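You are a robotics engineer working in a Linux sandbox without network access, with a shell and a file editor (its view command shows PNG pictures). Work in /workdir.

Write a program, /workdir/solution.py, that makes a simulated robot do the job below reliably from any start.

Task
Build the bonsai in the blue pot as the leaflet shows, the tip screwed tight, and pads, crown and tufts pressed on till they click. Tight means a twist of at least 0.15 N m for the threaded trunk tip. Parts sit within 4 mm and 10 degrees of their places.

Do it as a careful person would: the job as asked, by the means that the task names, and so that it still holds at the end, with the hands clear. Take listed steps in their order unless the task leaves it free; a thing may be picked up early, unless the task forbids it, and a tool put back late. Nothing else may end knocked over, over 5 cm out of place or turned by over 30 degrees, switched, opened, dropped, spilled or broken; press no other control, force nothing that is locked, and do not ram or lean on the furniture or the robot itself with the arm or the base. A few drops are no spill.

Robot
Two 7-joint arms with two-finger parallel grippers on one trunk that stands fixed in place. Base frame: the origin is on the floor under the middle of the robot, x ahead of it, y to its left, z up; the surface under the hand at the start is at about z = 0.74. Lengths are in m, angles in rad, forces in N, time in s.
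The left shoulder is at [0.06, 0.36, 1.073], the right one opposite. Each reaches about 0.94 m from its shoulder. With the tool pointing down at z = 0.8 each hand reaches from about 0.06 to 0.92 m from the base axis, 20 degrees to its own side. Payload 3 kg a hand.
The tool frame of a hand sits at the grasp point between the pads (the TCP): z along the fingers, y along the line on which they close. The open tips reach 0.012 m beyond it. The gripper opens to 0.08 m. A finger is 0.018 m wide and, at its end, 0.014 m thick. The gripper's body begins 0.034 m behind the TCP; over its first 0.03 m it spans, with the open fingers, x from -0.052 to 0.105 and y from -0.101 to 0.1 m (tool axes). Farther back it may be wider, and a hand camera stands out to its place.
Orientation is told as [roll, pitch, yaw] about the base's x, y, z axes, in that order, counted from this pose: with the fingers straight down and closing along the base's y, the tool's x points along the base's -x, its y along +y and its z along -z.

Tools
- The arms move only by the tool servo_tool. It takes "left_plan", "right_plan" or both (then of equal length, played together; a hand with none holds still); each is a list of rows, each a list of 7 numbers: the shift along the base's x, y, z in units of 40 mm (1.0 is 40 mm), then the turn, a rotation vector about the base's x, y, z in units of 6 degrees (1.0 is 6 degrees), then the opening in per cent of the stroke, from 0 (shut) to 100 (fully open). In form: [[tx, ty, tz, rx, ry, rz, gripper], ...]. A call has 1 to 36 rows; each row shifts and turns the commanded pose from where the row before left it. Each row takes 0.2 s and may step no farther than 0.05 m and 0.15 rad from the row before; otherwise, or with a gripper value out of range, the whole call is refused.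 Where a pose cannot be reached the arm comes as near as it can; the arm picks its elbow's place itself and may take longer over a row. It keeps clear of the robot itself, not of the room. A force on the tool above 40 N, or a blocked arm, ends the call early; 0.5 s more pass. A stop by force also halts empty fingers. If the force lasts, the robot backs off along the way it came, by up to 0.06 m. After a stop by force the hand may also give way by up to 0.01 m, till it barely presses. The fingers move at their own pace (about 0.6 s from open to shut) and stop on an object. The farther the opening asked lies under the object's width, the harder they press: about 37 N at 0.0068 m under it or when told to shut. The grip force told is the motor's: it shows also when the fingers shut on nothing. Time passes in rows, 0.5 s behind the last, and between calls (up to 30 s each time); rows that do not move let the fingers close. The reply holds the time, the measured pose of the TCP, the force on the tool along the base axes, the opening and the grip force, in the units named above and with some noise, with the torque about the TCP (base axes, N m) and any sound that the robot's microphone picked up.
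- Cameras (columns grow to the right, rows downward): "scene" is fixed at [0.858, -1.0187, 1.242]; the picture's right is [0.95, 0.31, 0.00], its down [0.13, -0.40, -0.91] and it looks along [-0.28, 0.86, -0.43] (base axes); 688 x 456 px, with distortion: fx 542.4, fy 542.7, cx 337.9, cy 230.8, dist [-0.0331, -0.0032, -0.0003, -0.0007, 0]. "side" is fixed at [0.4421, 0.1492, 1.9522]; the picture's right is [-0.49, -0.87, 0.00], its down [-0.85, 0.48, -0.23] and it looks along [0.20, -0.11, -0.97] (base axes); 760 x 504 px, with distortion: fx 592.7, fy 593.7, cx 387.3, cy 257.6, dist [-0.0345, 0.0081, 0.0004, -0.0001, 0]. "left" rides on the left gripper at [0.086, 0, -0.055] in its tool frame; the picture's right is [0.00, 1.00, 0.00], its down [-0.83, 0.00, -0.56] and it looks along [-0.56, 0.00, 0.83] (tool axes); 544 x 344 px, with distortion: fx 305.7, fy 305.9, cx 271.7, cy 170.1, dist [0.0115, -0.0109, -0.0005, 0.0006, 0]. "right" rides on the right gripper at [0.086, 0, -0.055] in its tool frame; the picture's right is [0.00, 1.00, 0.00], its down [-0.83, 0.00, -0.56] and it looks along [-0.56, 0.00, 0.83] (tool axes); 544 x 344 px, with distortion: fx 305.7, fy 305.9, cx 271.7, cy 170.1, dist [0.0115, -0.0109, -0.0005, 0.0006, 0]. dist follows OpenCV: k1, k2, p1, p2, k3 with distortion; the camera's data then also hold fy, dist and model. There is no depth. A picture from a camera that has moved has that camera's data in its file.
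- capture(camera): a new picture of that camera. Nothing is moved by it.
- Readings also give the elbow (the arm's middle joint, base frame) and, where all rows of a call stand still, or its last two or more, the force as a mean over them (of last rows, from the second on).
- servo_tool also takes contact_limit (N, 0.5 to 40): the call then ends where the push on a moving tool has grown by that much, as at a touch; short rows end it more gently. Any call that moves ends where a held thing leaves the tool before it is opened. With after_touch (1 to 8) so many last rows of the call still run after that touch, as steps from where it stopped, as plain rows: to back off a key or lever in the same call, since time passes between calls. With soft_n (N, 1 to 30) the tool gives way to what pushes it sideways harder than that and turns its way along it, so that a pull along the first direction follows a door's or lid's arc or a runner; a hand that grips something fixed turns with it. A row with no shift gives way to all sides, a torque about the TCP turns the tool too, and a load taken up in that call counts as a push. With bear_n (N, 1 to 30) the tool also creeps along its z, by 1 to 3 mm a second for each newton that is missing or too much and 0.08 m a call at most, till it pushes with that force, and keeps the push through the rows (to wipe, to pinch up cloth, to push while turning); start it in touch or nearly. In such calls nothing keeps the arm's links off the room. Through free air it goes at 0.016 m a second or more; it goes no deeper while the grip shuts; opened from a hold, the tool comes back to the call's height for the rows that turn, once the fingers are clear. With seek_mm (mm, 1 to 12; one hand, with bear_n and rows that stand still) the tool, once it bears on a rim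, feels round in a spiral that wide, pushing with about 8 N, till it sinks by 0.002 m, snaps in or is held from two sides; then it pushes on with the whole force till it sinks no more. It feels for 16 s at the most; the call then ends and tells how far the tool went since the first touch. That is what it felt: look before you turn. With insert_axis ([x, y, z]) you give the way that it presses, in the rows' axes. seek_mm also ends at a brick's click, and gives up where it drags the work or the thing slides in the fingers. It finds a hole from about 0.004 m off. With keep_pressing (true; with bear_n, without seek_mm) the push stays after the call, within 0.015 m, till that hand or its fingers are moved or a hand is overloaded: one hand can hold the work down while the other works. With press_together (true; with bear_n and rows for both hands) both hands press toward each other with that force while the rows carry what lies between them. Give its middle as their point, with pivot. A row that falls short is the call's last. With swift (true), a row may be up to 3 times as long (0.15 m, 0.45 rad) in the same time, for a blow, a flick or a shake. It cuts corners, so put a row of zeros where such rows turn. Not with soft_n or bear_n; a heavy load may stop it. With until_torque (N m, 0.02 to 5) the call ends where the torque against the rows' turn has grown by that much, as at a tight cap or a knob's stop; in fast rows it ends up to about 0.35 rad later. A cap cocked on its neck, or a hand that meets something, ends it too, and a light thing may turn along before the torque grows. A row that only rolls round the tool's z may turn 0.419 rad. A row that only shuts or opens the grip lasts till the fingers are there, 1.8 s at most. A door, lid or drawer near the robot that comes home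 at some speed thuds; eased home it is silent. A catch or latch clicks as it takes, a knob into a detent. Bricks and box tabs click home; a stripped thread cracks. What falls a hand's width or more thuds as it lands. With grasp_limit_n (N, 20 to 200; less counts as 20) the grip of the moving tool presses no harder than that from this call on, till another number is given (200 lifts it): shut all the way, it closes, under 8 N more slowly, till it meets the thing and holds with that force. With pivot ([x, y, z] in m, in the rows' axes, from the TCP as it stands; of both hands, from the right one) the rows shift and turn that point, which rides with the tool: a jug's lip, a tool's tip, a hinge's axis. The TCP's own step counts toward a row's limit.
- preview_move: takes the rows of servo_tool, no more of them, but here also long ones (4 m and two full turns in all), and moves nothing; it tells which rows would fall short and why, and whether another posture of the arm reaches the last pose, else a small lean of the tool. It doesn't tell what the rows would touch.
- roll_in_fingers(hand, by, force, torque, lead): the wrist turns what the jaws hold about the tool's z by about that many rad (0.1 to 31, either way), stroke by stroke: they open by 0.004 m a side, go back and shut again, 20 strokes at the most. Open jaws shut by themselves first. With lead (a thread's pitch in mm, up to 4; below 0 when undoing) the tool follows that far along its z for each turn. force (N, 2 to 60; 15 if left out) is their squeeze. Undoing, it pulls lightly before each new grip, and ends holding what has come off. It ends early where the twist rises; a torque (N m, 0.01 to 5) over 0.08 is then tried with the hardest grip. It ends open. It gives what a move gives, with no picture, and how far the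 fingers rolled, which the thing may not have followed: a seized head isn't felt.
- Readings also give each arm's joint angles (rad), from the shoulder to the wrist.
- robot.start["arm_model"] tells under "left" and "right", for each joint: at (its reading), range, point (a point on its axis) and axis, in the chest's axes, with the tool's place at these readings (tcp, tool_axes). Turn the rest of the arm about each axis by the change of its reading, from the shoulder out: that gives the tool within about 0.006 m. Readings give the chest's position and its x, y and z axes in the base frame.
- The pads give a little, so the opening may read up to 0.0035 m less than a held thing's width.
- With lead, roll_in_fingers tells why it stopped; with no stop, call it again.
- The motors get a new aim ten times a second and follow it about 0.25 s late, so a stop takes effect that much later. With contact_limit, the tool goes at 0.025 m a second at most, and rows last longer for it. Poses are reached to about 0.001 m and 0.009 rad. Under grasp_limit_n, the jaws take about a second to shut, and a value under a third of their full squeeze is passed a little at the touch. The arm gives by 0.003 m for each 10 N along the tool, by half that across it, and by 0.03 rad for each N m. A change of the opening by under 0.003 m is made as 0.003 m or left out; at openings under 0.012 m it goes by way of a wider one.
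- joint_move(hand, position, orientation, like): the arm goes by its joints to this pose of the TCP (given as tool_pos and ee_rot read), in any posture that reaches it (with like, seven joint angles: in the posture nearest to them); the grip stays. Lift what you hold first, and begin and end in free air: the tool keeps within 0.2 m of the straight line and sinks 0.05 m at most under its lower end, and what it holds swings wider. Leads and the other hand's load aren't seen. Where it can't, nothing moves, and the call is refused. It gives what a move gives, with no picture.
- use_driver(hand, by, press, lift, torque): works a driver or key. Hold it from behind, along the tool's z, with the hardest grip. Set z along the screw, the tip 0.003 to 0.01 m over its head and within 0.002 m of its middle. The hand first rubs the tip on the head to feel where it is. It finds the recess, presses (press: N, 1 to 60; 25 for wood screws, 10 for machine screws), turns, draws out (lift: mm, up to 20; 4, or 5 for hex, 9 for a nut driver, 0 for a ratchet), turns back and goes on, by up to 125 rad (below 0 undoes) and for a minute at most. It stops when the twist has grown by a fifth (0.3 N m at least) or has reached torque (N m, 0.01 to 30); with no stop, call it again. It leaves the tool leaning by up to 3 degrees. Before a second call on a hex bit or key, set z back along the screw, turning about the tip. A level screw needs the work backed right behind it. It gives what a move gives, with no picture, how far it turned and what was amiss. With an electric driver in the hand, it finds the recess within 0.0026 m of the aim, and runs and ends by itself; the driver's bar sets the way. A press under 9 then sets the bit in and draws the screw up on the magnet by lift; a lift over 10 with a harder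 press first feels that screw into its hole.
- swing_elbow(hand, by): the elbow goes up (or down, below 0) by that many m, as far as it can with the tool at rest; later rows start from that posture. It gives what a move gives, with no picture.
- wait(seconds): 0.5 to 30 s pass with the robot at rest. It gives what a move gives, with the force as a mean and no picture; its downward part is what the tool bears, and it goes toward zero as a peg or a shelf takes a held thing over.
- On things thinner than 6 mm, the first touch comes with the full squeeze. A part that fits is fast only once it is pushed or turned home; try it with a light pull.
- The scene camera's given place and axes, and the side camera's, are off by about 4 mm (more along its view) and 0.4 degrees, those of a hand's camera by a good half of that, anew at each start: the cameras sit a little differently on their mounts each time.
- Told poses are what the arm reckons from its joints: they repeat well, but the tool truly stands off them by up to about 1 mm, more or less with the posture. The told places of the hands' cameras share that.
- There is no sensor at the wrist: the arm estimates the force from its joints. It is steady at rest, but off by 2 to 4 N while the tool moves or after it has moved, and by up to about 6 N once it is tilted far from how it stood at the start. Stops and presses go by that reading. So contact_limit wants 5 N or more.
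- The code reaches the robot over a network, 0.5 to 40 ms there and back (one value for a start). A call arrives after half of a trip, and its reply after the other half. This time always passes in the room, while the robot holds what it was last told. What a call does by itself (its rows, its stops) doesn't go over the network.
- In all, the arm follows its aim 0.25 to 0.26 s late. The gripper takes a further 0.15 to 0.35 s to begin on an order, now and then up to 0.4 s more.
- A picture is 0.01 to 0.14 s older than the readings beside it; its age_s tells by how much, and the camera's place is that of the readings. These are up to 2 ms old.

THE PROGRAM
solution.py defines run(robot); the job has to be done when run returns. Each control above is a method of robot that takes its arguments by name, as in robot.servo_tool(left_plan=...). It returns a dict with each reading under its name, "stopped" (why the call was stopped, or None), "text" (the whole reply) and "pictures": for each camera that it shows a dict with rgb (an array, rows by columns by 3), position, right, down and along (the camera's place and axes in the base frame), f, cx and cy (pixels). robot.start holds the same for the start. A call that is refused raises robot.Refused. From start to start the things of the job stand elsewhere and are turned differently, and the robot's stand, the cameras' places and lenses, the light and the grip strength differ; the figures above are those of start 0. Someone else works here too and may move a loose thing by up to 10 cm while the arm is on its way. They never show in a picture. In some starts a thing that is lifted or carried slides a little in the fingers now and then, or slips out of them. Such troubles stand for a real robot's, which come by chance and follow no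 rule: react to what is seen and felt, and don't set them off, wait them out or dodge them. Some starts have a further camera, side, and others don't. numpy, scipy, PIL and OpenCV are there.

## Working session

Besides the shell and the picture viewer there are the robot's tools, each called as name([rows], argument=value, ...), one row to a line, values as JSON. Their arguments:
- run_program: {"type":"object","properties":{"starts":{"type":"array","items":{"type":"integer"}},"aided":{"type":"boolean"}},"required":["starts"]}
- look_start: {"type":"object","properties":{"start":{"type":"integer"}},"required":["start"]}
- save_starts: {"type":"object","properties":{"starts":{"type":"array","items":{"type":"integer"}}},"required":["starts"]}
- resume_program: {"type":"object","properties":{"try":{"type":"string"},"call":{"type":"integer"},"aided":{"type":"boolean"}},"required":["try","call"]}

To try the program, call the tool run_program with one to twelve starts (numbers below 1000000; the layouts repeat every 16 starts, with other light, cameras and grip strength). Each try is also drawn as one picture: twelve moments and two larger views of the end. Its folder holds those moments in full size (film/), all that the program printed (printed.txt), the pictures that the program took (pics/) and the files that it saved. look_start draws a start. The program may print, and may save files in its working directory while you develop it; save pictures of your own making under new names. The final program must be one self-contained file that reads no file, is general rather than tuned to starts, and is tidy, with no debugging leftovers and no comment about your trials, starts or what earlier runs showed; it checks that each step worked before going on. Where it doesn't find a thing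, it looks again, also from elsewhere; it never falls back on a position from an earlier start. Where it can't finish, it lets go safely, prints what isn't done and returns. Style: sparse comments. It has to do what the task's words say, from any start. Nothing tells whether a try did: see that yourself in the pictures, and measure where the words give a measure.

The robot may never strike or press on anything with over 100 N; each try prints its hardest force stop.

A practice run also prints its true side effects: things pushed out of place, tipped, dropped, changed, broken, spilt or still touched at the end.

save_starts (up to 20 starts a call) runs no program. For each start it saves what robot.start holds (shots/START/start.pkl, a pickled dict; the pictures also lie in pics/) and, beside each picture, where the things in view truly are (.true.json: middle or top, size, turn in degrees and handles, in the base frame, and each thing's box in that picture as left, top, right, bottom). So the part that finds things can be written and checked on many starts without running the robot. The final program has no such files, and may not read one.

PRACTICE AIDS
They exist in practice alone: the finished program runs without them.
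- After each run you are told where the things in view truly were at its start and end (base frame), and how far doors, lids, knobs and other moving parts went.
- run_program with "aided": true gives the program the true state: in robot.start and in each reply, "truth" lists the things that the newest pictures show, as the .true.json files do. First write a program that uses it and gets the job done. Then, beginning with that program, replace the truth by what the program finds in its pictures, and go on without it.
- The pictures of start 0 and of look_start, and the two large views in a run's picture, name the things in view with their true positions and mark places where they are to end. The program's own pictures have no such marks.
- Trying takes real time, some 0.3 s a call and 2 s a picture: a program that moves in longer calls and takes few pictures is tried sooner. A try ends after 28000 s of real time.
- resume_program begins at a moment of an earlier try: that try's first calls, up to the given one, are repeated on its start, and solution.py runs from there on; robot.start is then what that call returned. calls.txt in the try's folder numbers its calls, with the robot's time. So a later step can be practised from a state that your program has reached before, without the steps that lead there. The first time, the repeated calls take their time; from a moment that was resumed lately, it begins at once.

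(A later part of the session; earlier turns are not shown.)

```bash
cd /workdir; cat src/e_hand.py src/g_bench.py
```

```text
# ---------------------------------------------------------------- one arm with its hand and camera

FAST, SLOW, CREEP = 0.04, 0.005, 0.002  # m a row
TOUCH = 8.0
OPEN = 0.08


class Trouble(Exception):
    """A step went wrong and has to be begun afresh."""


class Hand:
    def __init__(self, robot, name, readings):
        self.robot, self.name, self.readings = robot, name, readings
        chest = pose(np.array(robot.start["chest axes"]).T, robot.start["chest position"])
        self.chain = Chain(robot.start["arm_model"][name], chest)
        self.side = 1 if name == "left" else -1
        self.home, self.off_limits = facing((0.33, self.side * 0.48, 1.08)), np.zeros((0, 4))
        self.mount, self.gain = np.zeros(7), np.ones(3)
        self.aim, self.opening = self.tool, OPEN
        self.part = self.hold = self.seen = None  # what is held, its pose in the tool frame, and as the camera has it
        self.gripped, self.clicked = 0.0, False
        self.camera = inverse(self.tool) @ self.view(robot.start["pictures"][name]).told

    @property
    def tool(self):
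        R = Rotation.from_euler("xyz", self.readings[self.name + "_ee_rot"]).as_matrix()
        return pose(R @ DOWNWARD, self.readings[self.name + "_tool_pos"])

    @property
    def width(self):
        return self.readings[self.name + "_gripper_width"]

    @property
    def joints(self):
        return np.array(self.readings[self.name + "_joint angles"])

    @property
    def lost(self):
        return self.part is not None and self.width < max(self.gripped - 0.009, 0.002)

    def check_load(self):
        if self.lost:
            raise Trouble(f"the {self.part.kind} slipped out")

    def note(self, reply):
        self.readings.update(reply)
        self.clicked |= any(sound in str(reply.get("heard")) for sound in ("snap", "click"))
        if reply["stopped"]:
            self.aim = self.tool
        if self.part is not None and "left the tool" in str(reply["stopped"]):
            self.gripped = np.inf
        return reply

    def play(self, steps, **options):
        rows = [[*map(float, d[:3] / 0.04), *map(float, np.degrees(d[3:]) / 6), float(100 * self.opening / OPEN)]
                for d in steps]
        for first in range(0, len(rows), 36):
            reply = self.note(self.robot.servo_tool(**{self.name + "_plan": rows[first:first + 36]}, **options))
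            if reply["stopped"]:
                break
        return reply

    def follow(self, *legs, **options):
        """Goes straight from pose to pose; each leg is a pose and the length of its rows."""
        lag = difference(self.tool, self.aim)
        at, steps = nudged(self.aim, lag * (0.3 if norm(lag[:3]) < 0.002 else 1)), []
        for T, step in legs:
            d = difference(T, at)
            n = int(max(1, np.ceil(norm(d[:3]) / step), np.ceil(norm(d[3:]) / 0.14)))
            at, steps = T, steps + [d / n] * n
        self.aim = at
        return self.play(steps, **options)

    def go(self, T, step=FAST):
        self.go_through((T, step))

    def go_through(self, *legs):
        stopped = self.follow(*legs)["stopped"]
        self.check_load()
        if stopped:
            raise Trouble(f"the {self.name} arm met something")

    def settle(self, T):
        for _ in range(3):
            self.go(T, 0.015)
            if norm(difference(self.tool, T)[:3]) < 0.0006:
                break

    def feel(self, T):
        """Goes to T slowly, ending at a touch; tells how far it stayed off."""
        way = T[:3, 3] - self.tool[:3, 3]
        near = [(shifted(T, -unit(way) * 0.014), SLOW)] if norm(way) > 0.018 else []
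        self.follow(*near, (T, CREEP), contact_limit=TOUCH)
        return norm(T[:3, 3] - self.tool[:3, 3])

    def rise(self, by, step=0.015):
        self.go(shifted(self.tool, UP * by), step)

    def jaws(self, opening):
        self.opening = min(opening, OPEN)
        self.play([np.zeros(6)])

    def press(self, force, seek=0):
        """Bears straight down, feeling round for a hole if asked."""
        options = {"seek_mm": seek} if seek else {}
        self.play([np.zeros(6)] * (3 if seek else 7), bear_n=force, insert_axis=[0, 0, -1], **options)
        self.aim = self.tool

    def twist(self, torque, squeeze):
        """Grips and turns clockwise a little; tells whether the twist grew to that torque."""
        self.opening = 0.0
        self.play([np.zeros(6)], grasp_limit_n=squeeze)
        reply = self.play([np.r_[0, 0, 0, -0.05 * UP]] * 14, until_torque=torque)
        self.aim = self.tool
        return "torque" in str(reply["stopped"])

    def turn_wrist(self, angle):
        """Turns the last joint to that reading."""
        by, axis = angle - self.joints[6], self.chain.forward(self.joints[None])[1][0, 6]
        rows = int(abs(by) / 0.14) + 1
        self.play([np.r_[0, 0, 0, axis * by / rows]] * rows)
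        self.aim = self.tool

    def view(self, picture):
        return View(picture, self.mount, self.gain, self.tool, self.width, self.part and (self.part.kind, self.hold))

    def look(self):
        return self.view(self.robot.capture(camera=self.name)["pictures"][self.name])

    def bulk(self, tool):
        """The hand and forearm at that pose as an obstacle to the other arm."""
        body = balls_at(apply(tool, [[0.02, y, z] for y in (-0.06, 0.06) for z in (-0.04, -0.12)]), 0.09)
        return np.vstack([body, self.chain.links(self.chain.solve(tool[None])[0], 0.1)[0]])

    def rate(self, tools, width, balls, floor, top):
        """The cost of coming down on each pose from `top` above it: tight room, strained joints and a far reach count."""
        room, slack = np.full((2, len(tools)), 1.0)
        balls = np.vstack([balls, self.off_limits + [0, 0, 0, 0.03]])
        alive = np.flatnonzero((hand_height(tools, width) > floor + 0.0012) & self.chain.within_reach(tools))
        for rise in (0, top, *np.arange(0.012, top, 0.018)):
            poses = pose(None, UP * rise) @ tools[alive]
            room[alive] = np.minimum(room[alive], hand_gap(poses, width, balls) + 0.002 * (rise == 0))
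            alive, poses = alive[room[alive] > 0.0028], poses[room[alive] > 0.0028]
            if len(alive) and rise in (0, top):
                postures, spare = self.chain.solve(poses)
                slack[alive] = np.minimum(slack[alive], spare)
                room[alive] = np.minimum(room[alive], self.arm_gap(postures, balls, floor, 0.15))
                alive = alive[(room[alive] > 0.0028) & (slack[alive] > 0.1)]
        cost = np.full(len(tools), np.inf)
        cost[alive] = (0.8 * ramp(room, 0.008, 0.003) + 0.1 * ramp(room, 0.03, 0) + 0.7 * ramp(slack, 0.5, 0.1)
                       + ramp(-self.side * tools[:, 1, 3], 0.05, 0.4)
                       + ramp(np.abs(tools[:, 1, 3] - 0.25 * tools[:, 1, 2]), 0.6, 0.8))[alive]
        return cost

    def clears(self, tool, balls, floor):
        tools = np.array([tool, shifted(tool, UP * 0.02)])
        width = self.opening or self.width
        return hand_height(tools, width)[0] > floor and hand_gap(tools, width, balls).min() > -0.0005

    def fingertips(self):
        """Balls just beyond the ends of the fingers."""
        return balls_at(apply(self.tool, [[0, s * (self.width / 2 + 0.007), 0.012] for s in (-1, 1)]) - UP * 0.003, 0.004)

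    def arm_gap(self, postures, balls, floor, swivel):
        links = self.chain.links(postures, swivel)
        return np.minimum(ball_gap(links, balls[balls[:, 2] > floor + 0.03]), links[..., 2].min(1) - floor - 0.09) - 0.005

    def travel(self, goal, balls, floor):
        """Goes up, across by the joints and down, no higher than it takes to keep clear."""
        best, width, balls = None, max(self.width, self.opening), np.vstack([balls, self.off_limits])
        for height in floor + np.arange(0.06, 0.45, 0.03):
            ends = np.array([shifted(T, UP * max(0, height - T[2, 3])) for T in (self.tool, goal)])
            first, last = self.chain.solve(ends[:1], self.joints)[0], self.chain.solve(ends[1:])[0]
            postures = first + np.linspace(0, 1, int(np.abs(last - first).max() / 0.03) + 3)[:, None] * (last - first)
            tools = self.chain.forward(postures)[0]
            room = np.min([hand_gap(tools, width, balls), hand_height(tools, width) - floor,
                           self.arm_gap(postures, balls, floor, 0.3)], 0)
            if self.part is not None:
                load = np.array([placed(T @ self.hold, BALLS[self.part.kind]) for T in tools])
                room = np.minimum(room, np.minimum(ball_gap(load, balls), load[..., 2].min(1) - floor - 0.02))
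            along = np.linalg.norm(tools[:, None, :3, 3] - ends[:, :3, 3], axis=-1).min(1)
            turned = np.minimum(*(np.abs(postures - q).max(1) for q in (first, last)))
            spare = (room - np.minimum(0.002 + 0.5 * along + 0.05 * turned, 0.022)).min()
            if best is None or spare > best[0]:
                best = spare, tools
            if spare > 0:
                break
        spare, tools = best
        if spare < -0.015:
            raise Trouble(f"no clear way for the {self.name} arm")
        self.run_through(tools, goal)

    def raise_elbow(self):
        """Brings the elbow back up where the arm has drifted from the posture that its plans assume."""
        planned = self.chain.forward(self.chain.solve(self.tool[None])[0])[2][0, 3]
        for _ in range(3):
            off = planned - self.readings[self.name + "_elbow"]
            if norm(off) > 0.035 and off[2] > 0.003:
                self.note(self.robot.swing_elbow(hand=self.name, by=0.15))

    def run_through(self, tools, goal):
        way = [tools[0]]
        for T, after in zip(tools[1:], tools[2:]):
            d = difference(after, way[-1])
            if norm(d[:3]) > FAST or norm(d[3:]) > 0.14:
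                way.append(T)
        self.go_through((way[0], 0.03), *((T, FAST) for T in way + [tools[-1]]))
        self.raise_elbow()
        if norm(difference(self.tool, goal)[:3]) > 0.002:
            self.go(goal, 0.025)
        miss = difference(self.tool, goal)
        if norm(miss[:3]) > 0.006 or norm(miss[3:]) > 0.05:
            raise Trouble(f"the {self.name} arm fell short")


# ---------------------------------------------------------------- what is known of the bench

STAGE = (0.5, 0.0)  # where both hands reach


class Bench:
    def __init__(self):
        self.floor, self.pot = TABLE_HEIGHT, None
        self.table = self.leaflet = self.board = None
        self.fixtures = self.reserved = self.snags = np.zeros((0, 4))
        self.loose, self.built = [], []

    def on_board(self, xy, margin=0.0):
        return self.board is not None and cv2.pointPolygonTest(
            np.float32(self.board), tuple(map(float, xy)), True) > -margin

    def floor_at(self, xy):
        return self.floor + BOARD_HEIGHT * self.on_board(xy)

    def parts(self, kind):
        """The loose parts of a kind, the nearest to the pot first."""
        return sorted((part for part in self.loose if part.kind == kind), key=self.distance)

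    def count(self):
        return Counter(part.kind for part in self.loose)

    def distance(self, part):
        return norm(part.T[:2, 3] - self.pot[:2, 3])

    def near_pot(self):
        return [part for part in self.loose if self.distance(part) < 0.3 and not part.perched]

    def balls(self, without=(), built=None, pot=None):
        """All obstacles but the given loose parts; `built` and `pot` look ahead to a later state."""
        pot = self.pot if pot is None else pot
        parts = [placed(part.T, BALLS[part.kind]) for part in self.loose if part not in without]
        if pot is not None:
            parts += [placed(pot @ step.seat, BALLS[step.kind]) for step in built or self.built]
            parts.append(placed(pot, POT_BALLS))
        return np.vstack([self.fixtures, self.snags, *parts])

    def swept(self, goal):
        """The room that the pot takes on its way to the goal."""
        way = difference(goal, self.pot)
        return np.vstack([placed(nudged(self.pot, way * t), POT_BALLS[POT_BALLS[:, 2] < MOSS * MM + 0.001])
                          for t in np.linspace(0, 1, int(norm(way[:3]) / 0.02) + 3)])

    def in_way(self, balls):
        return [part for part in self.loose if ball_gap([placed(part.T, BALLS[part.kind])], balls)[0] < 0.005]

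    def looks_bare(self, balls, views):
        """Whether the pictures show no part's colour on the table under these balls."""
        grid = Grid(balls[:, :2].min(0) - 0.02, balls[:, :2].max(0) + 0.02)
        colours = grid.fuse(views, self.masks(views, self.pot_bodies()), self.floor + 0.014, "leaf", "tuft", "stone", "bark")
        under = np.zeros(colours.shape[1:], np.uint8)
        cv2.fillConvexPoly(under, cv2.convexHull(np.int32((balls[:, 1::-1] - grid.low[::-1]) / CELL)), 1)
        return (disc_mean(colours.max(0), 0.009) * under).max() < 0.45

    def pot_spots(self, around, radii):
        """Poses round about to which the pot can slide; first those with little in the way, and toward the robot."""
        spots = []
        for radius, way, yaw in product(radii, np.radians([0, 30, -30, 60, -60, 90, -90]), np.radians([0, 20, -20])):
            T = nudged(around, np.r_[-radius * yawed(way)[:, 0], UP * yaw])
            swept = self.swept(T)
            outline = swept[(swept[:, 2] < self.floor + 0.02)]
            if not any(self.on_board(p[:2], 0.002) for p in outline[::2]) and ball_gap([outline], self.fixtures)[0] > -0.002:
                spots.append((len(self.in_way(swept)) + abs(way) + abs(yaw) + 20 * radius, T))
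        yield from (T for _, T in sorted(spots, key=lambda spot: spot[0]))

    def pot_model(self, only=None):
        """The pot with all that is built, or `only` one step's part in its own frame; the rest just hides things."""
        stack = sum(step.kind in SECTIONS for step in self.built)
        pieces = tray_pieces()
        if not any(step.kind == "tip" for step in self.built):
            pieces += rod_pieces(min(STUMP_TOP + SECTION_PITCH * stack, ROD_TOP - 1))
        if only:
            pieces = [(BLANK, points) for _, points in pieces]
        for step in self.built:
            shown = step is only if only else step.kind in SECTIONS
            swell = 1 if shown or step.kind in SECTIONS else 1.08
            pieces += [(material if shown else BLANK, apply(step.seat, points * swell * MM) / MM)
                       for material, points in part_pieces(step.kind)]
        frame = inverse(only.seat) if only else np.eye(4)
        return Model([(material, apply(frame, points * MM) / MM) for material, points in pieces])

    def tree_bodies(self):
        return [body for step in self.built for body in MODELS[step.kind].bodies(self.pot @ step.seat)]

    def pot_bodies(self):
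        x, y = POT_HALF
        return [apply(self.pot, box(-x, x, -y, y, 0, RIM_TOP) * MM), *self.pot_model().bodies(self.pot)]

    def masks(self, views, bodies=()):
        """For each view, the mask of the hand, the leaflet and the given bodies."""
        if self.leaflet is not None:
            bodies = [*bodies, np.vstack([self.leaflet, self.leaflet * [1, 1, 0] + UP * self.floor])]
        return [view.mask(bodies) for view in views]

    def map_fixtures(self, views):
        leaflet = find_leaflet(views, np.random.default_rng(0))
        self.leaflet = self.leaflet if leaflet is None else leaflet
        hidden = self.masks(views)
        self.table = find_table(views, hidden)
        self.board = find_board(Grid(*self.table), views, hidden)
        self.map_obstacles()

    def map_obstacles(self):
        balls = [np.zeros((0, 4))]
        if self.leaflet is not None:
            sides = [spaced(self.leaflet[i:i + 2], 0.014) for i in (0, 2)]
            lines = [*zip(*sides), *((p, [*p[:2], self.floor]) for side in sides for p in side)]
            behind = unit((self.leaflet[1] - self.leaflet[0]) * [1, 1, 0]) * 0.006
            balls += [balls_at(spaced(line, 0.014) + behind, 0.008) for line in lines]
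        if self.board is not None:
            corners = np.c_[self.board, np.full(4, self.floor + BOARD_HEIGHT - 0.003)]
            balls.append(balls_at(spaced([*corners, corners[0]], 0.006), 0.0035))
            balls += [balls_at(spaced([p, p + corners[3] - corners[0]], 0.013), 0.003) for p in spaced(corners[:2], 0.013)]
            yaw = (heading(corners[1] - corners[0]) + np.pi / 4) % (np.pi / 2) - np.pi / 4
            balls.append(placed(pose(yawed(yaw), corners.mean(0) + UP * 0.003), board_balls()))
        self.fixtures = np.vstack(balls)

    def find_pot(self, views):
        hidden = self.masks(views)
        rough = find_pot(Grid(*self.table), views, hidden)
        starts = [] if rough is None else [shifted(rough, UP * (self.floor - rough[2, 3])) @ pose(yawed(flip))
                                           for flip in (0, np.pi)]
        fits = []
        for T in starts + [self.pot] * (self.pot is not None):
            near, masks = best_views(views, hidden, T[:3, 3], 4)
            fits.append(fit_pose(self.pot_model(), T, near, doubt(0.006, 0.001, 0.002, 0.06), (8, 6, 4, 3), masks))
        fits = [fit for fit in fits if fit.share(RIM) > 0.3]
        if fits:
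            self.pot = max(fits, key=lambda fit: fit.share(IN_MOSS, STEEL, BARK, DISC)).T
        return bool(fits)

    def fit_pot(self, views):
        return fit_pose(self.pot_model(), self.pot, views, doubt(0.0015, 0.0004, 0.001, 0.015), (8, 5, 3, 2),
                        self.masks(views))

    def find_parts(self, views, wanted):
        """Finds the parts on the table; one that turns up anew may have tumbled."""
        low, high = self.table
        hidden = self.masks(views, self.pot_bodies())
        known, self.loose = [part for part in self.loose if not part.perched], []
        for new in find_parts(Grid(low - 0.005, high - 0.01), views, hidden, self.floor_at, wanted, known):
            part = next((old for old in known if old.kind == new.kind and old not in self.loose
                         and norm(old.T[:2, 3] - new.T[:2, 3]) < 0.025), None)
            if part is None:
                part, new.sure = new, new.sure and not (known or self.built)
            part.T = new.T
            self.loose.append(part)

    def find_perched(self, kind, views):
        """The best fit of a part that may have fallen onto the pot or the tree."""
        bodies = self.tree_bodies() + [body for part in self.loose for body in MODELS[part.kind].bodies(part.T)]
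        hidden = self.masks(views, bodies)
        top = max([MOSS * MM] + [step.place[2, 3] + 0.03 for step in self.built]) + 0.04
        cells = np.mgrid[-0.14:0.14:0.005, -0.11:0.13:0.005, MOSS * MM:top:0.005]
        points = apply(self.pot, cells.reshape(3, cells.shape[1], -1).T)
        colour = "stone" if kind in HOLLOWS else {"crown": "lime", "tip": "bark"}.get(kind, kind)
        radius, score = GRIPS[kind][1] * MM / 2, 0
        for view, mask in zip(views, hidden):
            size = radius * view.focal[0] / norm(view.camera[:3, 3] - points.mean((0, 1)))
            layer = np.where(mask, 0, view.layer(colour) - 0.3).astype(np.float32)
            uv = view.project(points)
            score += view.inside(uv) * view.sample(uv, cv2.GaussianBlur(layer, (0, 0), size / 2))
        middles = []
        for _ in range(4):
            middles.append(points.reshape(-1, 3)[score.argmax()])
            score[np.linalg.norm(points - middles[-1], axis=-1) < 0.02] = -np.inf
        if kind in SECTIONS:
            starts = [T for disc in middles for T in section_starts(kind, disc, views, hidden, self.floor)]
            return fit_best(MODELS[kind], starts, views, hidden, doubt(0.005, 0.005, 0.3, 0.1), (10, 7, 5, 3, 2))
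        return fit_posture(kind, middles, views, hidden)

    def free_spots(self, part, tilt, near=STAGE):
        """Roomy poses with that tilt on the bare table."""
        grid = Grid(*self.table)
        last = np.array(grid.xy.shape[:2]) - 1
        free = np.pad(np.ones(last - 1, np.uint8), 1)
        cells = np.int32(np.clip((np.vstack([self.balls(), self.reserved])[:, :2] - grid.low) / CELL, 0, last))
        free[cells[:, 0], cells[:, 1]] = 0
        room = cv2.distanceTransform(free, cv2.DIST_L2, 5) * CELL
        places = grid.xy[::6, ::6].reshape(-1, 2)
        under_tree = ramp(np.linalg.norm(places - apply(self.pot, np.r_[ROD, 0] * MM)[:2], axis=1), 0.24, 0.16)
        spots = []
        for yaw, spin in product(YAWS[::3], YAWS[::9 if part.kind in SECTIONS else 18] if tilt else YAWS[:1]):
            T = grounded(part.kind, yaw @ pose(turn([0, tilt, 0])) @ spin, self.floor)
            points = apply(T, MODELS[part.kind].points[::5])
            cells = np.int32(np.clip((places[:, None] + points[:, :2] - grid.low) / CELL, 0, last))
            least = room[cells[..., 0], cells[..., 1]].min(1)
            merit = np.minimum(least, 0.1 if part.tumbled else 0.05) - 0.1 * (np.linalg.norm(places - near, axis=1) + under_tree)
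            merit[least < 0.02] = -np.inf
            for _ in range(4):
                if np.isfinite(merit.max()):
                    place = places[merit.argmax()]
                    spots.append(shifted(T, [*place, 0]))
                    merit[np.linalg.norm(places - place, axis=1) < 0.06] = -np.inf
        return np.reshape(spots, (-1, 4, 4))
```

```bash
cd /workdir; cat src/f_find.py
```

```text
# ---------------------------------------------------------------- finding things on the table

CELL = 0.0025
TABLE_HEIGHT, BOARD_HEIGHT = 0.74, 0.009
TIP_LEAN = np.radians(112)  # the tip rests on its taper


class Grid:
    """A patch of the table seen from above."""

    def __init__(self, low, high):
        self.low = np.array(low, float)
        self.xy = np.stack(np.meshgrid(*(np.arange(a, b, CELL) for a, b in zip(low, high)), indexing="ij"), -1)

    def at(self, z):
        return np.dstack([self.xy, np.full(self.xy.shape[:2], z)])

    def fuse(self, views, hidden, z, *names):
        """The named colours at height z, averaged over the views; near, steep views count most."""
        points = self.at(z)
        total, weights = np.zeros((len(names), *points.shape[:2])), np.full(points.shape[:2], 1e-6)
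        for view, mask in zip(views, hidden):
            uv, way = view.project(points), view.camera[:3, 3] - points
            weight = view.inside(uv) * (1 - view.sample(uv, np.float32(mask)))
            weight = weight * (0.3 * way[..., 2] / (way ** 2).sum(-1)) ** 3
            for layer, name in zip(total, names):
                layer += weight * view.sample(uv, view.layer(name))
            weights += weight
        return total / weights

    def peaks(self, score, least, apart):
        """The cells of a score's peaks, the highest first."""
        score, found = score.copy(), []
        while score.max() > least and len(found) < 16:
            best = np.unravel_index(score.argmax(), score.shape)
            found.append(best)
            score[np.linalg.norm(self.xy - self.xy[best], axis=-1) < apart] = 0
        return found


def disc_mean(image, radius):
    n = int(radius / CELL) + 1
    kernel = ramp(np.hypot(*np.mgrid[-n:n + 1, -n:n + 1]), radius / CELL + 0.5, radius / CELL - 0.5)
    return cv2.filter2D(image, -1, kernel / kernel.sum())


def largest_patch(mask):
    _, labels, stats, _ = cv2.connectedComponentsWithStats(np.uint8(mask))
    return labels == 1 + stats[1:, cv2.CC_STAT_AREA].argmax() if mask.any() else mask


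def table_colour(views):
    points = Grid((0.45, -0.45), (0.85, 0.45)).at(TABLE_HEIGHT)
    pixels = np.vstack([view.sample(uv)[view.inside(uv)] for view in views for uv in [view.project(points)]])
    pixels = pixels[(pixels.mean(1) > 0.8 * np.median(pixels.mean(1))) & (pixels[:, 2] > 0.6 * pixels[:, 0])]
    return np.median(pixels[pixels.max(1) <= max(250, np.percentile(pixels.max(1), 15))], axis=0)


def find_table(views, hidden):
    """The table top's least and greatest x and y."""
    grid = Grid((0.1, -0.95), (1.05, 0.95))
    top = largest_patch(disc_mean(grid.fuse(views, hidden, TABLE_HEIGHT, "table")[0], 0.005) > 0.5)
    rows, columns = (np.flatnonzero(top.sum(axis) > 0.25 * top.sum(axis).max()) for axis in (1, 0))
    return grid.xy[rows[0], columns[0]], grid.xy[rows[-1], columns[-1]]


def find_board(grid, views, hidden):
    """The outline of the wooden board, or None."""
    patch = largest_patch(disc_mean(grid.fuse(views, hidden, TABLE_HEIGHT + BOARD_HEIGHT, "board")[0], 0.005) > 0.5)
    if patch.sum() * CELL ** 2 < 0.015:
        return None
    return cv2.boxPoints(cv2.minAreaRect(np.float32(grid.xy[patch] / MM))) * MM


def find_leaflet(views, rng):
    """The corners of the leaning leaflet, from features matched between pictures, or None."""
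    sift, points = cv2.SIFT_create(), [np.zeros((0, 3))]
    features = [sift.detectAndCompute(cv2.resize(np.uint8(v.rgb[..., 1]), None, fx=2, fy=2), None) for v in views]
    for (a, (keys_a, looks_a)), (b, (keys_b, looks_b)) in combinations(zip(views, features), 2):
        if min(len(keys_a), len(keys_b)) < 2:
            continue
        matches = [m for m, n in cv2.BFMatcher().knnMatch(looks_a, looks_b, k=2) if m.distance < 0.8 * n.distance]
        if not matches:
            continue
        ray_a = a.rays(np.array([keys_a[m.queryIdx].pt for m in matches]) / 2 - 0.25)
        ray_b = b.rays(np.array([keys_b[m.trainIdx].pt for m in matches]) / 2 - 0.25)
        base, normal = b.camera[:3, 3] - a.camera[:3, 3], np.cross(ray_a, ray_b)
        depth = (np.cross(base, ray_b) * normal).sum(1) / ((normal ** 2).sum(1) + 1e-9)
        good = (np.abs(unit(normal) @ base) < 0.004) & (np.linalg.norm(normal, axis=1) > 0.15) & (depth > 0.1)
        points.append((a.camera[:3, 3] + ray_a * depth[:, None])[good])
    points = np.vstack(points)
    points = points[(np.abs(points[:, 2] - TABLE_HEIGHT - 0.16) < 0.14) & (np.abs(points[:, 0] - 0.9) < 0.35)]
    best = []
    for _ in range(600 if len(points) > 20 else 0):
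        p = rng.choice(points, 3, replace=False)
        normal = unit(np.cross(p[1] - p[0], p[2] - p[0]))
        if 0.3 < abs(normal[2]) < 0.8:
            best = max(best, points[np.abs((points - p[0]) @ normal) < 0.005], key=len)
    if len(best) < 20:
        return None
    middle = best.mean(0)
    normal = np.linalg.svd(best - middle, full_matrices=False)[2][2]
    across = unit(np.cross(UP, normal))
    upward = np.cross(normal, across)
    low, high = np.percentile((best - middle) @ across, [1, 99])
    margin = max(0.02, (LEAFLET_WIDTH - high + low) / 2 + 0.005)
    foot = middle - upward * (middle[2] - TABLE_HEIGHT) / upward[2]
    return np.array([foot + across * side + upward * up for side in (low - margin, high + margin) for up in (0, 0.32)])


def find_pot(grid, views, hidden):
    """The pot's rough pose from its blue rim round green moss, up to half a turn, or None."""
    rim, moss = np.float32(grid.fuse(views, hidden, TABLE_HEIGHT + RIM_TOP * MM, "rim", "leaf"))
    rim, n = disc_mean(rim, 0.004), int(0.13 / CELL)
    offsets = np.dstack(np.mgrid[-n:n + 1, -n:n + 1]) * CELL
    best = 0.55, None
    for yaw in np.radians(np.arange(0, 180, 3)):
        edge = (np.abs(offsets @ yawed(yaw)[:2, :2]) - np.array(POT_HALF) * MM + 0.003).max(-1)
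        score = sum(cv2.filter2D(image, -1, kernel / kernel.sum(), borderType=cv2.BORDER_CONSTANT) for image, kernel in
                    ((rim, np.abs(edge) < 0.003), (moss, np.abs(edge + 0.015) < 0.008)))
        if score.max() > best[0]:
            place = grid.xy[np.unravel_index(score.argmax(), score.shape)]
            best = score.max(), pose(yawed(yaw), [*place, TABLE_HEIGHT])
    return best[1]


def best_views(views, hidden, point, count=3):
    """The nearest, steepest views that show the point, with their masks."""
    around = point + ring(0, 0, 0, 0.02, 6)

    def merit(pair):
        view, mask = pair
        uv, way = view.project(around), view.camera[:3, 3] - point
        return np.mean(view.inside(uv) * (1 - view.sample(uv, np.float32(mask)))) ** 3 * way[2] / (way @ way)

    return tuple(map(list, zip(*sorted(zip(views, hidden), key=merit, reverse=True)[:count])))


def doubt(across, height, tilt, yaw):
    return np.array([across, across, height, tilt, tilt, yaw])


def fit_best(model, starts, views, hidden, spread, reaches=(5, 3, 2)):
    return max((fit_pose(model, T, views, spread, reaches, hidden=hidden) for T in starts), key=Fit.share)


def on_bark(name, poses, views, hidden):
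    """For each pose of a section, how well its twigs lie on bark."""
    spine = np.vstack([twig_line(nodes)[0][2:] for nodes in SECTIONS[name][3]]) * MM
    points, score = spine @ poses[:, :3, :3].transpose(0, 2, 1) + poses[:, None, :3, 3], 0
    for view, mask in zip(views, hidden):
        uv = view.project(points)
        seen = view.inside(uv) * (1 - view.sample(uv, np.float32(mask)))
        lines = cv2.GaussianBlur(view.layer("bark"), (0, 0), 1) - cv2.GaussianBlur(view.layer("bark"), (0, 0), 8)
        score += (seen * (view.sample(uv, lines) - 0.05)).mean(1)
    return score, points[..., 2].min(1)


def spun(lean, point, place):
    """Poses with that lean at every yaw, with the part's point at the place."""
    turns = [yawed(yaw) @ lean for yaw in np.radians(np.arange(0, 360, 4))]
    return np.array([pose(R, place - R @ point) for R in turns])


def section_starts(name, disc, views, hidden, floor):
    """The likeliest poses of a standing section whose disc is at that point."""
    middle = np.array([*SECTIONS[name][1][:2], SECTION_HEIGHT]) * MM
    leans = [np.zeros(3), *ring(0, 0, 0, 0.17, 6), *ring(0, 0, 0, 0.34, 10)]
    poses = np.vstack([spun(turn(lean), middle, disc) for lean in leans])
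    score, lowest = on_bark(name, poses, views, hidden)
    return poses[np.argsort(20 * np.maximum(floor - lowest, 0) - poses[:, 2, 2] - 1.5 * score)[:3]]


def fit_lying(name, xy, views, hidden, floor):
    """The best fit of a section that rests on some face of its hull with its trunk over xy."""
    middle = UP * SECTION_HEIGHT * MM / 2
    weight = 0.8 * middle + 0.2 * twig_balls(name)[:, :3].mean(0)
    faces = ConvexHull(MODELS[name].points).equations
    feet = weight - faces[:, :3] * (faces @ np.r_[weight, 1])[:, None]
    steady = (feet @ faces[:, :3].T + faces[:, 3]).max(1) < 1e-5
    starts = []
    for down in np.unique(faces[steady, :3].round(1), axis=0):
        T = grounded(name, pose(align(down + 1e-3, -UP)), floor)
        poses = spun(T[:3, :3], middle, np.r_[xy, apply(T, middle)[2]])
        starts.append(poses[on_bark(name, poses, views, hidden)[0].argmax()])
    return fit_best(BARE_MODELS[name], starts, views, hidden, doubt(0.005, 0.002, 0.1, 0.1), (7, 5, 3, 2))


def grounded(kind, T, floor):
    return shifted(T, UP * (floor - apply(T, MODELS[kind].points)[:, 2].min()))


def middle_of(kind):
    return UP * PROFILES[kind][-1][0] * 0.45 * MM


def resting(kind, xy, floor, tilt=0.0, yaw=0.0):
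    """The pose of a round part with its middle over xy."""
    R = yawed(yaw) @ turn([0, tilt, 0])
    return grounded(kind, pose(R, np.r_[xy, 0] - R @ middle_of(kind)), floor)


def postures(kind):
    """The tilts and yaws in which a round part can lie."""
    side = [(TIP_LEAN if kind == "tip" else np.pi / 2, yaw) for yaw in np.radians(np.arange(0, 360, 30))]
    return [(0, 0), *side] + [(np.pi, 0)] * (kind in LEAFY)


def underside_seen(kind, T, views, hidden):
    """From -1 to 1: whether the pictures show the smooth underside with its dark socket where this pose has it."""
    radius, votes = PROFILES[kind][0][1], []
    smooth = apply(T, np.vstack([ring(0, 0, 0, r, 24) for r in np.linspace(6, 0.8 * radius, 4)]) * MM)
    socket = apply(T, np.vstack([ring(0, 0, 0, r, 12) for r in (0, 1.5, 3)]) * MM)
    for view, mask in zip(views, hidden):
        uv = view.project(smooth)
        if unit(T[:3, 3] - view.camera[:3, 3]) @ T[:3, 2] > 0.35 and view.inside(uv).all() and not view.sample(
                uv, np.uint8(mask)).any():
            low, middle, high = np.percentile(view.sample(uv).sum(-1), [15, 50, 85])
            votes.append(high - low < 0.2 * middle and view.sample(view.project(socket)).sum(-1).min() < 0.75 * middle)
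    return 2 * np.mean(votes) - 1 if votes else 0.0


def fit_posture(kind, middles, views, hidden):
    """The best fit of a round part that may lie any way up, with its middle near one of these points."""
    fits = []
    for middle, (tilt, yaw) in product(middles, postures(kind)):
        R = yawed(yaw) @ turn([0, tilt, 0])
        fit = fit_pose(MODELS[kind], pose(R, middle - R @ middle_of(kind)), views, doubt(0.006, 0.006, 0.06, 0.2),
                       (12, 9, 6, 4, 3), hidden)
        merit = fit.seen.sum() / (len(fit.seen) + 20) + 0.04 * (tilt == 0)
        fits.append((merit + 0.3 * underside_seen(kind, fit.T, views, hidden) if kind in LEAFY else merit, fit))
    return max(fits, key=lambda pair: pair[0])[1]


class Part:
    """A loose part; it is not `sure` where it may have tumbled, and `perched` where it lies on the pot."""

    def __init__(self, kind, T, sure=True, perched=False):
        self.kind, self.T, self.sure, self.perched = kind, T, sure, perched

    @property
    def tumbled(self):
        return self.kind != "tip" and tilt_of(self.T) > (0.7 if self.kind in SECTIONS else 0.25)

    @property
    def astray(self):
        """Whether it has to be put on the table the right way up before it can be built in."""
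        return self.perched or self.tumbled

    @property
    def model(self):
        return BARE_MODELS[self.kind] if self.kind in SECTIONS and self.tumbled else MODELS[self.kind]

    @property
    def rests(self):
        """The tilts to put it down at, the best first; from a small one it rocks onto its foot."""
        if self.kind == "tip":
            return [TIP_LEAN * (tilt_of(self.T) > 1.2)]
        return [0, 0.25, 0.5] if self.tumbled else [0]


def find_parts(grid, views, hidden, floor_at, wanted, known=()):
    """The loose parts of the wanted kinds; the known ones help to tell the rocks apart."""
    floor = floor_at(grid.low)
    leaf, lime, tuft, stone, bark, *ground = grid.fuse(views, hidden, floor + 0.014,
                                                       "leaf", "lime", "tuft", "stone", "bark", "table", "board")
    tuft = tuft * (disc_mean(np.maximum(*ground), 0.035) > 0.25)

    def fit_at(cell, kind, ways=((0, 0),), spread=doubt(0.004, 0.0005, 0.01, 0.001)):
        xy = grid.xy[cell]
        return fit_best(MODELS[kind], [resting(kind, xy, floor_at(xy), *way) for way in ways],
                        *best_views(views, hidden, np.r_[xy, floor]), spread, (6, 5, 3, 2))

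    blobs = [(("crown", "pad") if disc_mean(lime, 0.018)[cell] > 0.55 else ("pad", "crown"), cell)
             for cell in grid.peaks(disc_mean(leaf, 0.022), 0.4, 0.04)]
    blobs += [(("tuft",), cell) for cell in grid.peaks(disc_mean(tuft, 0.012) - disc_mean(tuft, 0.035), 0.35, 0.025)]
    parts = []
    for kinds, cell in blobs:
        if fit_at(cell, kinds[0]).share() > 0.85:
            parts.append(Part(kinds[0], resting(kinds[0], grid.xy[cell], floor_at(grid.xy[cell]))))
            continue
        fits = {kind: fit_at(cell, kind, postures(kind)) for kind in kinds}
        kind = max(kinds, key=lambda kind: fits[kind].share() + 0.15 * (kind == kinds[0]))
        if fits[kind].share() > 0.55:
            parts.append(Part(kind, fits[kind].T, sure=False))

    def unclaimed(colour, radius, least):
        taken = np.vstack([[9, 9, 9, 0]] + [placed(part.T, BALLS[part.kind]) for part in parts])
        cells = grid.peaks(disc_mean(colour, radius) - disc_mean(colour, 0.035), least, 0.025)
        return [cell for cell in cells if np.linalg.norm(taken[:, :2] - grid.xy[cell], axis=1).min() > 0.007]

    names, doubtful = [name for name in SECTIONS if name in wanted], {}
    for name, colour in zip(names, grid.fuse(views, hidden, floor + 0.03, *names)):
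        score = disc_mean(colour, SECTIONS[name][2] * MM) * ramp(disc_mean(bark, 0.03), 0.02, 0.1)
        fits = [Fit(None)]
        for cell in grid.peaks(score - disc_mean(colour, 0.03), 0.15, 0.03)[:3]:
            disc = np.r_[grid.xy[cell], floor_at(grid.xy[cell]) + SECTION_HEIGHT * MM]
            near = best_views(views, hidden, disc)
            starts = section_starts(name, disc, *near, floor)
            fits.append(fit_best(MODELS[name], starts, *near, doubt(0.005, 0.005, 0.2, 0.1)))
        fit = max(fits, key=Fit.share)
        if fit.share() > 0.6:
            parts.append(Part(name, fit.T))
        else:
            doubtful[name] = fit
    for name, fit in doubtful.items():
        places = [np.r_[grid.xy[cell], floor_at(grid.xy[cell])] for cell in unclaimed(bark, 0.011, 0.25)[:4]]
        fits = [fit_lying(name, place[:2], *best_views(views, hidden, place), place[2]) for place in places]
        fit = max([fit] + [other for other in fits if other.share() > 0.65], key=Fit.share)
        if fit.share() > 0.45:
            parts.append(Part(name, fit.T))

    if "tip" in wanted:
        fits = [fit_at(cell, "tip", postures("tip"), doubt(0.004, 0.002, 0.1, 0.3))
                for cell in unclaimed(bark, 0.011, 0.25)[:4]]
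        parts += [Part("tip", grounded("tip", fit.T, floor_at(fit.T[:2, 3])))
                  for fit in sorted(fits, key=Fit.share)[-1:] if fit.share() > 0.45]

    rocks, cells = [kind for kind in HOLLOWS if kind in wanted], unclaimed(stone, 0.009, 0.25)[:6]
    if rocks and cells:
        fits = [[fit_at(cell, kind) for kind in rocks] for cell in cells]
        radii = np.sqrt([disc_mean(stone, 0.022)[cell] for cell in cells]) * 23
        merit = np.array([[fit.share() for fit in row] for row in fits]) - 2 * np.abs(
            np.log(radii[:, None] / [HOLLOWS[kind][2] for kind in rocks]))
        merit += [[any(part.kind == kind and norm(part.T[:2, 3] - grid.xy[cell]) < 0.01 for part in known)
                   for kind in rocks] for cell in cells]
        parts += [Part(rocks[k], fits[i][k].T) for i, k in zip(*linear_sum_assignment(-merit)) if merit[i, k] > 0]
    return parts
```

```bash
cd /workdir; cat src/h_plan.py
```

```text
# ---------------------------------------------------------------- choosing how to carry a part

# the height on a part's axis at which the pads close, and its width there, in mm
GRIPS = {"large rock": (19, 36), "medium rock": (15, 28.5), "small rock": (13, 22.5), "tuft": (9, 28), "pad": (9, 51.5),
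         "crown": (11, 57.5), "tip": (9, 26.5), "red": (14, 41), "yellow": (14, 37.5), "blue": (14, 35),
         "white": (14, 32), "orange": (14, 29.5)}
COLLAR_WIDTH, ROD_WIDTH, STUD_WIDTH = 0.013, 0.009, 0.007
PLAY_TO_PICK, PLAY_TO_LEAVE = 0.009, 0.005
HIGH, LOW = 0.11, 0.045  # heights to look from
APART = 0.12  # between the hands before and after a handover
LEANS = (0, -15, 15, -28, 28, -41)


def grip_point(kind):
    height = GRIPS[kind][0]
    foot, top = np.array(SECTIONS[kind][:2])[:, :2] if kind in SECTIONS else np.zeros((2, 2))
    return np.r_[foot + (top - foot) * height / SECTION_HEIGHT, height] * MM


class Hold:
    """A part's pose in the tool frame, its width there, and how far above its seat the hand has to let it go."""

    def __init__(self, cost, T, width, drop=0.0):
        self.cost, self.T, self.width, self.drop = cost, T, width, drop


def holds_at(point, width, turns, leans, touches):
    """Holds of a point; `touches` are where it meets the pads, as the tool's x and z in mm."""
    for lean, (x, z), (cost, R) in product(leans, touches, turns):
        R = turn([0, np.radians(lean), 0]) @ DOWNWARD @ R
        yield Hold(cost + abs(lean) / 90 + (abs(x) + z - 2.5) / 12, pose(R, np.array([x, 0, z]) * MM - R @ point), width)


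def round_holds(kind, rough):
    leans = [8, 15, 22, 29, 36, 43, 49, 55, *range(65, 146, 10), 130, 140] + [155, 168] * rough
    leans = [0, *(s * lean for lean in leans for s in (-1, 1))] + [180] * rough
    turns = [(0.0, np.eye(3))] + [(1.0, turn([roll, 0, 0])) for roll in (-0.2, 0.2) if rough]
    return holds_at(grip_point(kind), GRIPS[kind][1] * MM, turns, leans, [(0, 2.5), (0, 5), (0, 7.5), (-4, 8), (4, 8)])


def askew_holds():
    """Holds of the lying tip at any turn of the hand, even end to end."""
    for T in YAWS:
        R = T[:3, :3] @ turn([0, TIP_LEAN, 0])
        middle, span = UP * 0.013, MODELS["tip"].points @ R[1]
        middle = middle + R[1] * ((span.min() + span.max()) / 2 - middle @ R[1])
        yield from holds_at(middle, np.ptp(span), [(0.6 + 2 * abs(R[1, 2]), R)], (*LEANS, -35, -47),
                            [(0, 2.5), (0, 5), (0, 8)])


def section_holds(kind, rough):
    # a slanted trunk tips in jaws that close along its slant
    slants = np.abs(YAWS[:, 1, :2] @ np.subtract(*SECTIONS[kind][:2])[:2])
    turns = [(0.1 * slant + (slant > 1.8), T[:3, :3]) for slant, T in zip(slants, YAWS) if rough or slant < 1.8]
    groups = [(holds_at(grip_point(kind), GRIPS[kind][1] * MM, turns, LEANS, [(0, 2.5), (0, 5), (0, 8), (0, 11)]),
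               twig_balls(kind))]
    for nodes in SECTIONS[kind][3] if rough else ():
        collar = np.r_[nodes[-1][:2], PEG_FOOT - 1.5] * MM
        groups.append((holds_at(collar, COLLAR_WIDTH, [(1.5, T[:3, :3]) for T in YAWS], LEANS, [(0, 7)]), BALLS[kind]))
    for group, body in groups:
        for hold in group:
            tools = np.array([shifted(inverse(hold.T), UP * rise) for rise in (0, 0.012, 0.03)])
            if hand_gap(tools, hold.width + PLAY_TO_PICK, body).min() > 0.0025:
                yield hold


def backs_out(hold, balls):
    """Whether the opened hand can leave a hold backward, past these balls in the part's frame."""
    tools = np.array([backed(inverse(hold.T), by) for by in (0, 0.012, 0.025, 0.045)])
    return all(hand_gap(tool[None], hold.width + PLAY_TO_PICK, balls)[0] > 0.002 for tool in tools)


def twig_holds(kind):
    """Holds of a twig from any side."""
    for nodes, i in product(SECTIONS[kind][3], (4, 6, 8)):
        line, radii = twig_line(nodes)
        along = align(line[i + 1] - line[i - 1], (1, 0, 0))
        rolls = np.radians(np.arange(0, 360, 10))
        turns = [(2.5, yawed(flip) @ turn([roll, 0, 0]) @ along) for flip in (0, np.pi) for roll in rolls]
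        for hold in holds_at(line[i] * MM, 2 * radii[i] * MM, turns, (0, -28, 28, -50), [(0, 7), (0, 9)]):
            if backs_out(hold, BALLS[kind]):
                yield hold


def drop_of(hold, entry):
    """How far a section is above its seat when the rod through it comes near the hand."""
    depths = np.arange(0.03, entry, 0.003)
    tools = np.array([shifted(inverse(hold.T), -UP * depth) for depth in depths]).reshape(-1, 4, 4)
    blocked = depths[hand_gap(tools, OPEN, balls_at([0, 0, 0], 0.0055)) < 0.002]
    return entry - blocked[0] + 0.003 if len(blocked) else 0.0


@cache
def holds(kind, entry=None):
    """The ways to hold a part for a seat with that entry, or else just to move it aside; the best first."""
    options = list((section_holds if kind in SECTIONS else round_holds)(kind, entry is None))
    if entry is None:
        options += askew_holds() if kind == "tip" else twig_holds(kind) if kind in SECTIONS else []
    elif kind in SECTIONS:
        for hold in options:
            hold.drop = drop_of(hold, entry)
            hold.cost += hold.drop / 0.05
    elif kind == "tip":
        for hold in options:
            hold.cost += 0.6 * (hold.T[0, 2] < 0 and hold.T[2, 2] > -0.6)  # the camera would look from below
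    else:
        options = [hold for hold in options if hand_height(inverse(hold.T)[None], hold.width + PLAY_TO_PICK)[0] > 0.0015]
    return sorted(options, key=lambda hold: hold.cost)


def swinging_holds(kind):
    """Holds of a twig's collar that close round the rod's axis."""
    options = []
    for x, y, _ in (nodes[-1] for nodes in SECTIONS[kind][3]):
        turns = [(abs(off), yawed(off + flip - heading((x, y)))) for off in (0, -0.3, 0.3) for flip in (0, np.pi)]
        options += holds_at(np.array([x, y, PEG_FOOT - 1.5]) * MM, COLLAR_WIDTH, turns, LEANS, [(0, 7)])
    return sorted(options, key=lambda hold: hold.cost)


def pot_holds(built):
    """Holds of the pot by the highest thing that is fast on it: the rod, its stud or the tip."""
    kinds, handle = [step.kind for step in built], (ROD_TOP - 11, ROD_WIDTH, 2.5)
    if "tip" in kinds:
        handle = ROD_TOP + 12, GRIPS["tip"][1] * MM, 5
    elif "orange" in kinds:
        handle = STUD_TOP - 4, STUD_WIDTH, 8
    height, width, touch = handle
    turns = [(0.2 * (k % 2), yawed(k * np.pi / 2)) for k in range(4)]
    options = holds_at(np.r_[ROD, height] * MM, width, turns, (0, -15, 15, -28), [(0, touch)])
    return sorted(options, key=lambda hold: hold.cost)


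def equivalents(kind, T):
    """The poses that a part cannot be told from."""
    if kind in SECTIONS:
        return T[None]
    spins = YAWS if tilt_of(T) < 0.5 else np.vstack([YAWS, YAWS @ pose(yawed(np.radians(5)))])
    return pose(yawed(heading(T[:3, 2])) @ turn([0, tilt_of(T), 0]), T[:3, 3]) @ spins


class Visit:
    """Poses of a part, at one of which the hand is to take or leave it among these obstacles."""

    def __init__(self, poses, balls, floor, play=PLAY_TO_PICK, entry=0.0):
        self.poses, self.balls, self.floor, self.play, self.entry = poses, balls, floor, play, entry

    def costs(self, hand, hold):
        tools = pose(None, UP * hold.drop * (self.entry > 0)) @ self.poses @ inverse(hold.T)
        return hand.rate(tools, hold.width + self.play, self.balls, self.floor, HIGH + max(self.entry - hold.drop, 0))


class Plan:
    """A hand, its hold, and the part's poses at the first and the last visit."""

    def __init__(self, cost, hand, hold, poses):
        self.cost, self.hand, self.hold, self.start, self.goal = cost, hand, hold, poses[0], poses[-1]


def plan_carry(hands, options, *visits, enough=0.0):
    """The cheapest hand and hold that serve all the visits (or any that cost less than `enough`), or None."""
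    best, least = None, np.inf
    for hold, hand in product(options, hands):
        if hold.cost > least - 0.1 or least < enough:
            break
        total, poses = hold.cost, []
        for visit in visits:
            costs = visit.costs(hand, hold)
            total += costs.min()
            poses.append(visit.poses[costs.argmin()])
            if total >= least:
                break
        else:
            best, least = Plan(total, hand, hold, poses), total
    return best


def plan_meeting(giver, first, taker, second, balls, floor):
    """The part's pose in mid-air at which both hands can hold it, facing each other, or None."""
    between = align(first.T[2, :3] - second.T[2, :3], (0, -giver.side, 0))
    poses = np.array([pose(turn([0, roll, 0]) @ between, (x, 0, floor + z))
                      for roll in np.radians(np.arange(0, 360, 15)) for x in (0.45, 0.55) for z in (0.2, 0.3, 0.4)])
    costs = 3 * (poses[:, 2, 3] - floor)
    for (hand, hold), by in product(((giver, first), (taker, second)), (0, APART)):
        costs += hand.rate(backed(poses @ inverse(hold.T), by), OPEN, balls + [0, 0, 0, 0.03], floor + 0.03, 0)
    return poses[costs.argmin()] if np.isfinite(costs.min()) else None


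def plan_handover(hands, kind, pickup):
    """Plans for one hand to pick a part up as it lies and for the other to take it from its top, or None."""
    twigs = twig_balls(kind) if kind in SECTIONS else np.array([[0, 0, -1, 0]])
    standing = [hold for hold in holds(kind) if hold.cost < 1 and hold.T[2, 2] < -0.7 and backs_out(hold, twigs)
                and hand_height(inverse(hold.T)[None], hold.width + PLAY_TO_PICK)[0] > 0.0015]
    if kind not in SECTIONS:
        standing = [Hold(hold.cost, hold.T @ YAWS[9], hold.width) for hold in standing]
    for first, (giver, taker) in product(sorted(holds(kind), key=lambda hold: hold.cost - 3 * hold.T[2, 2]), (hands, hands[::-1])):
        lift = plan_carry([giver], [first], pickup)
        if not lift or lift.cost > first.cost + 1 or not backs_out(first, twigs):
            continue
        body = placed(inverse(first.T), hand_balls(first.width + PLAY_TO_PICK))
        for second in standing:
            if first.T[2, :3] @ second.T[2, :3] < 0.2 and backs_out(second, body) and backs_out(
                    first, placed(inverse(second.T), hand_balls(second.width + PLAY_TO_PICK))):
                meeting = plan_meeting(giver, first, taker, second, pickup.balls, pickup.floor)
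                if meeting is not None:
                    return lift, Plan(0, taker, second, [meeting])
    return None
```

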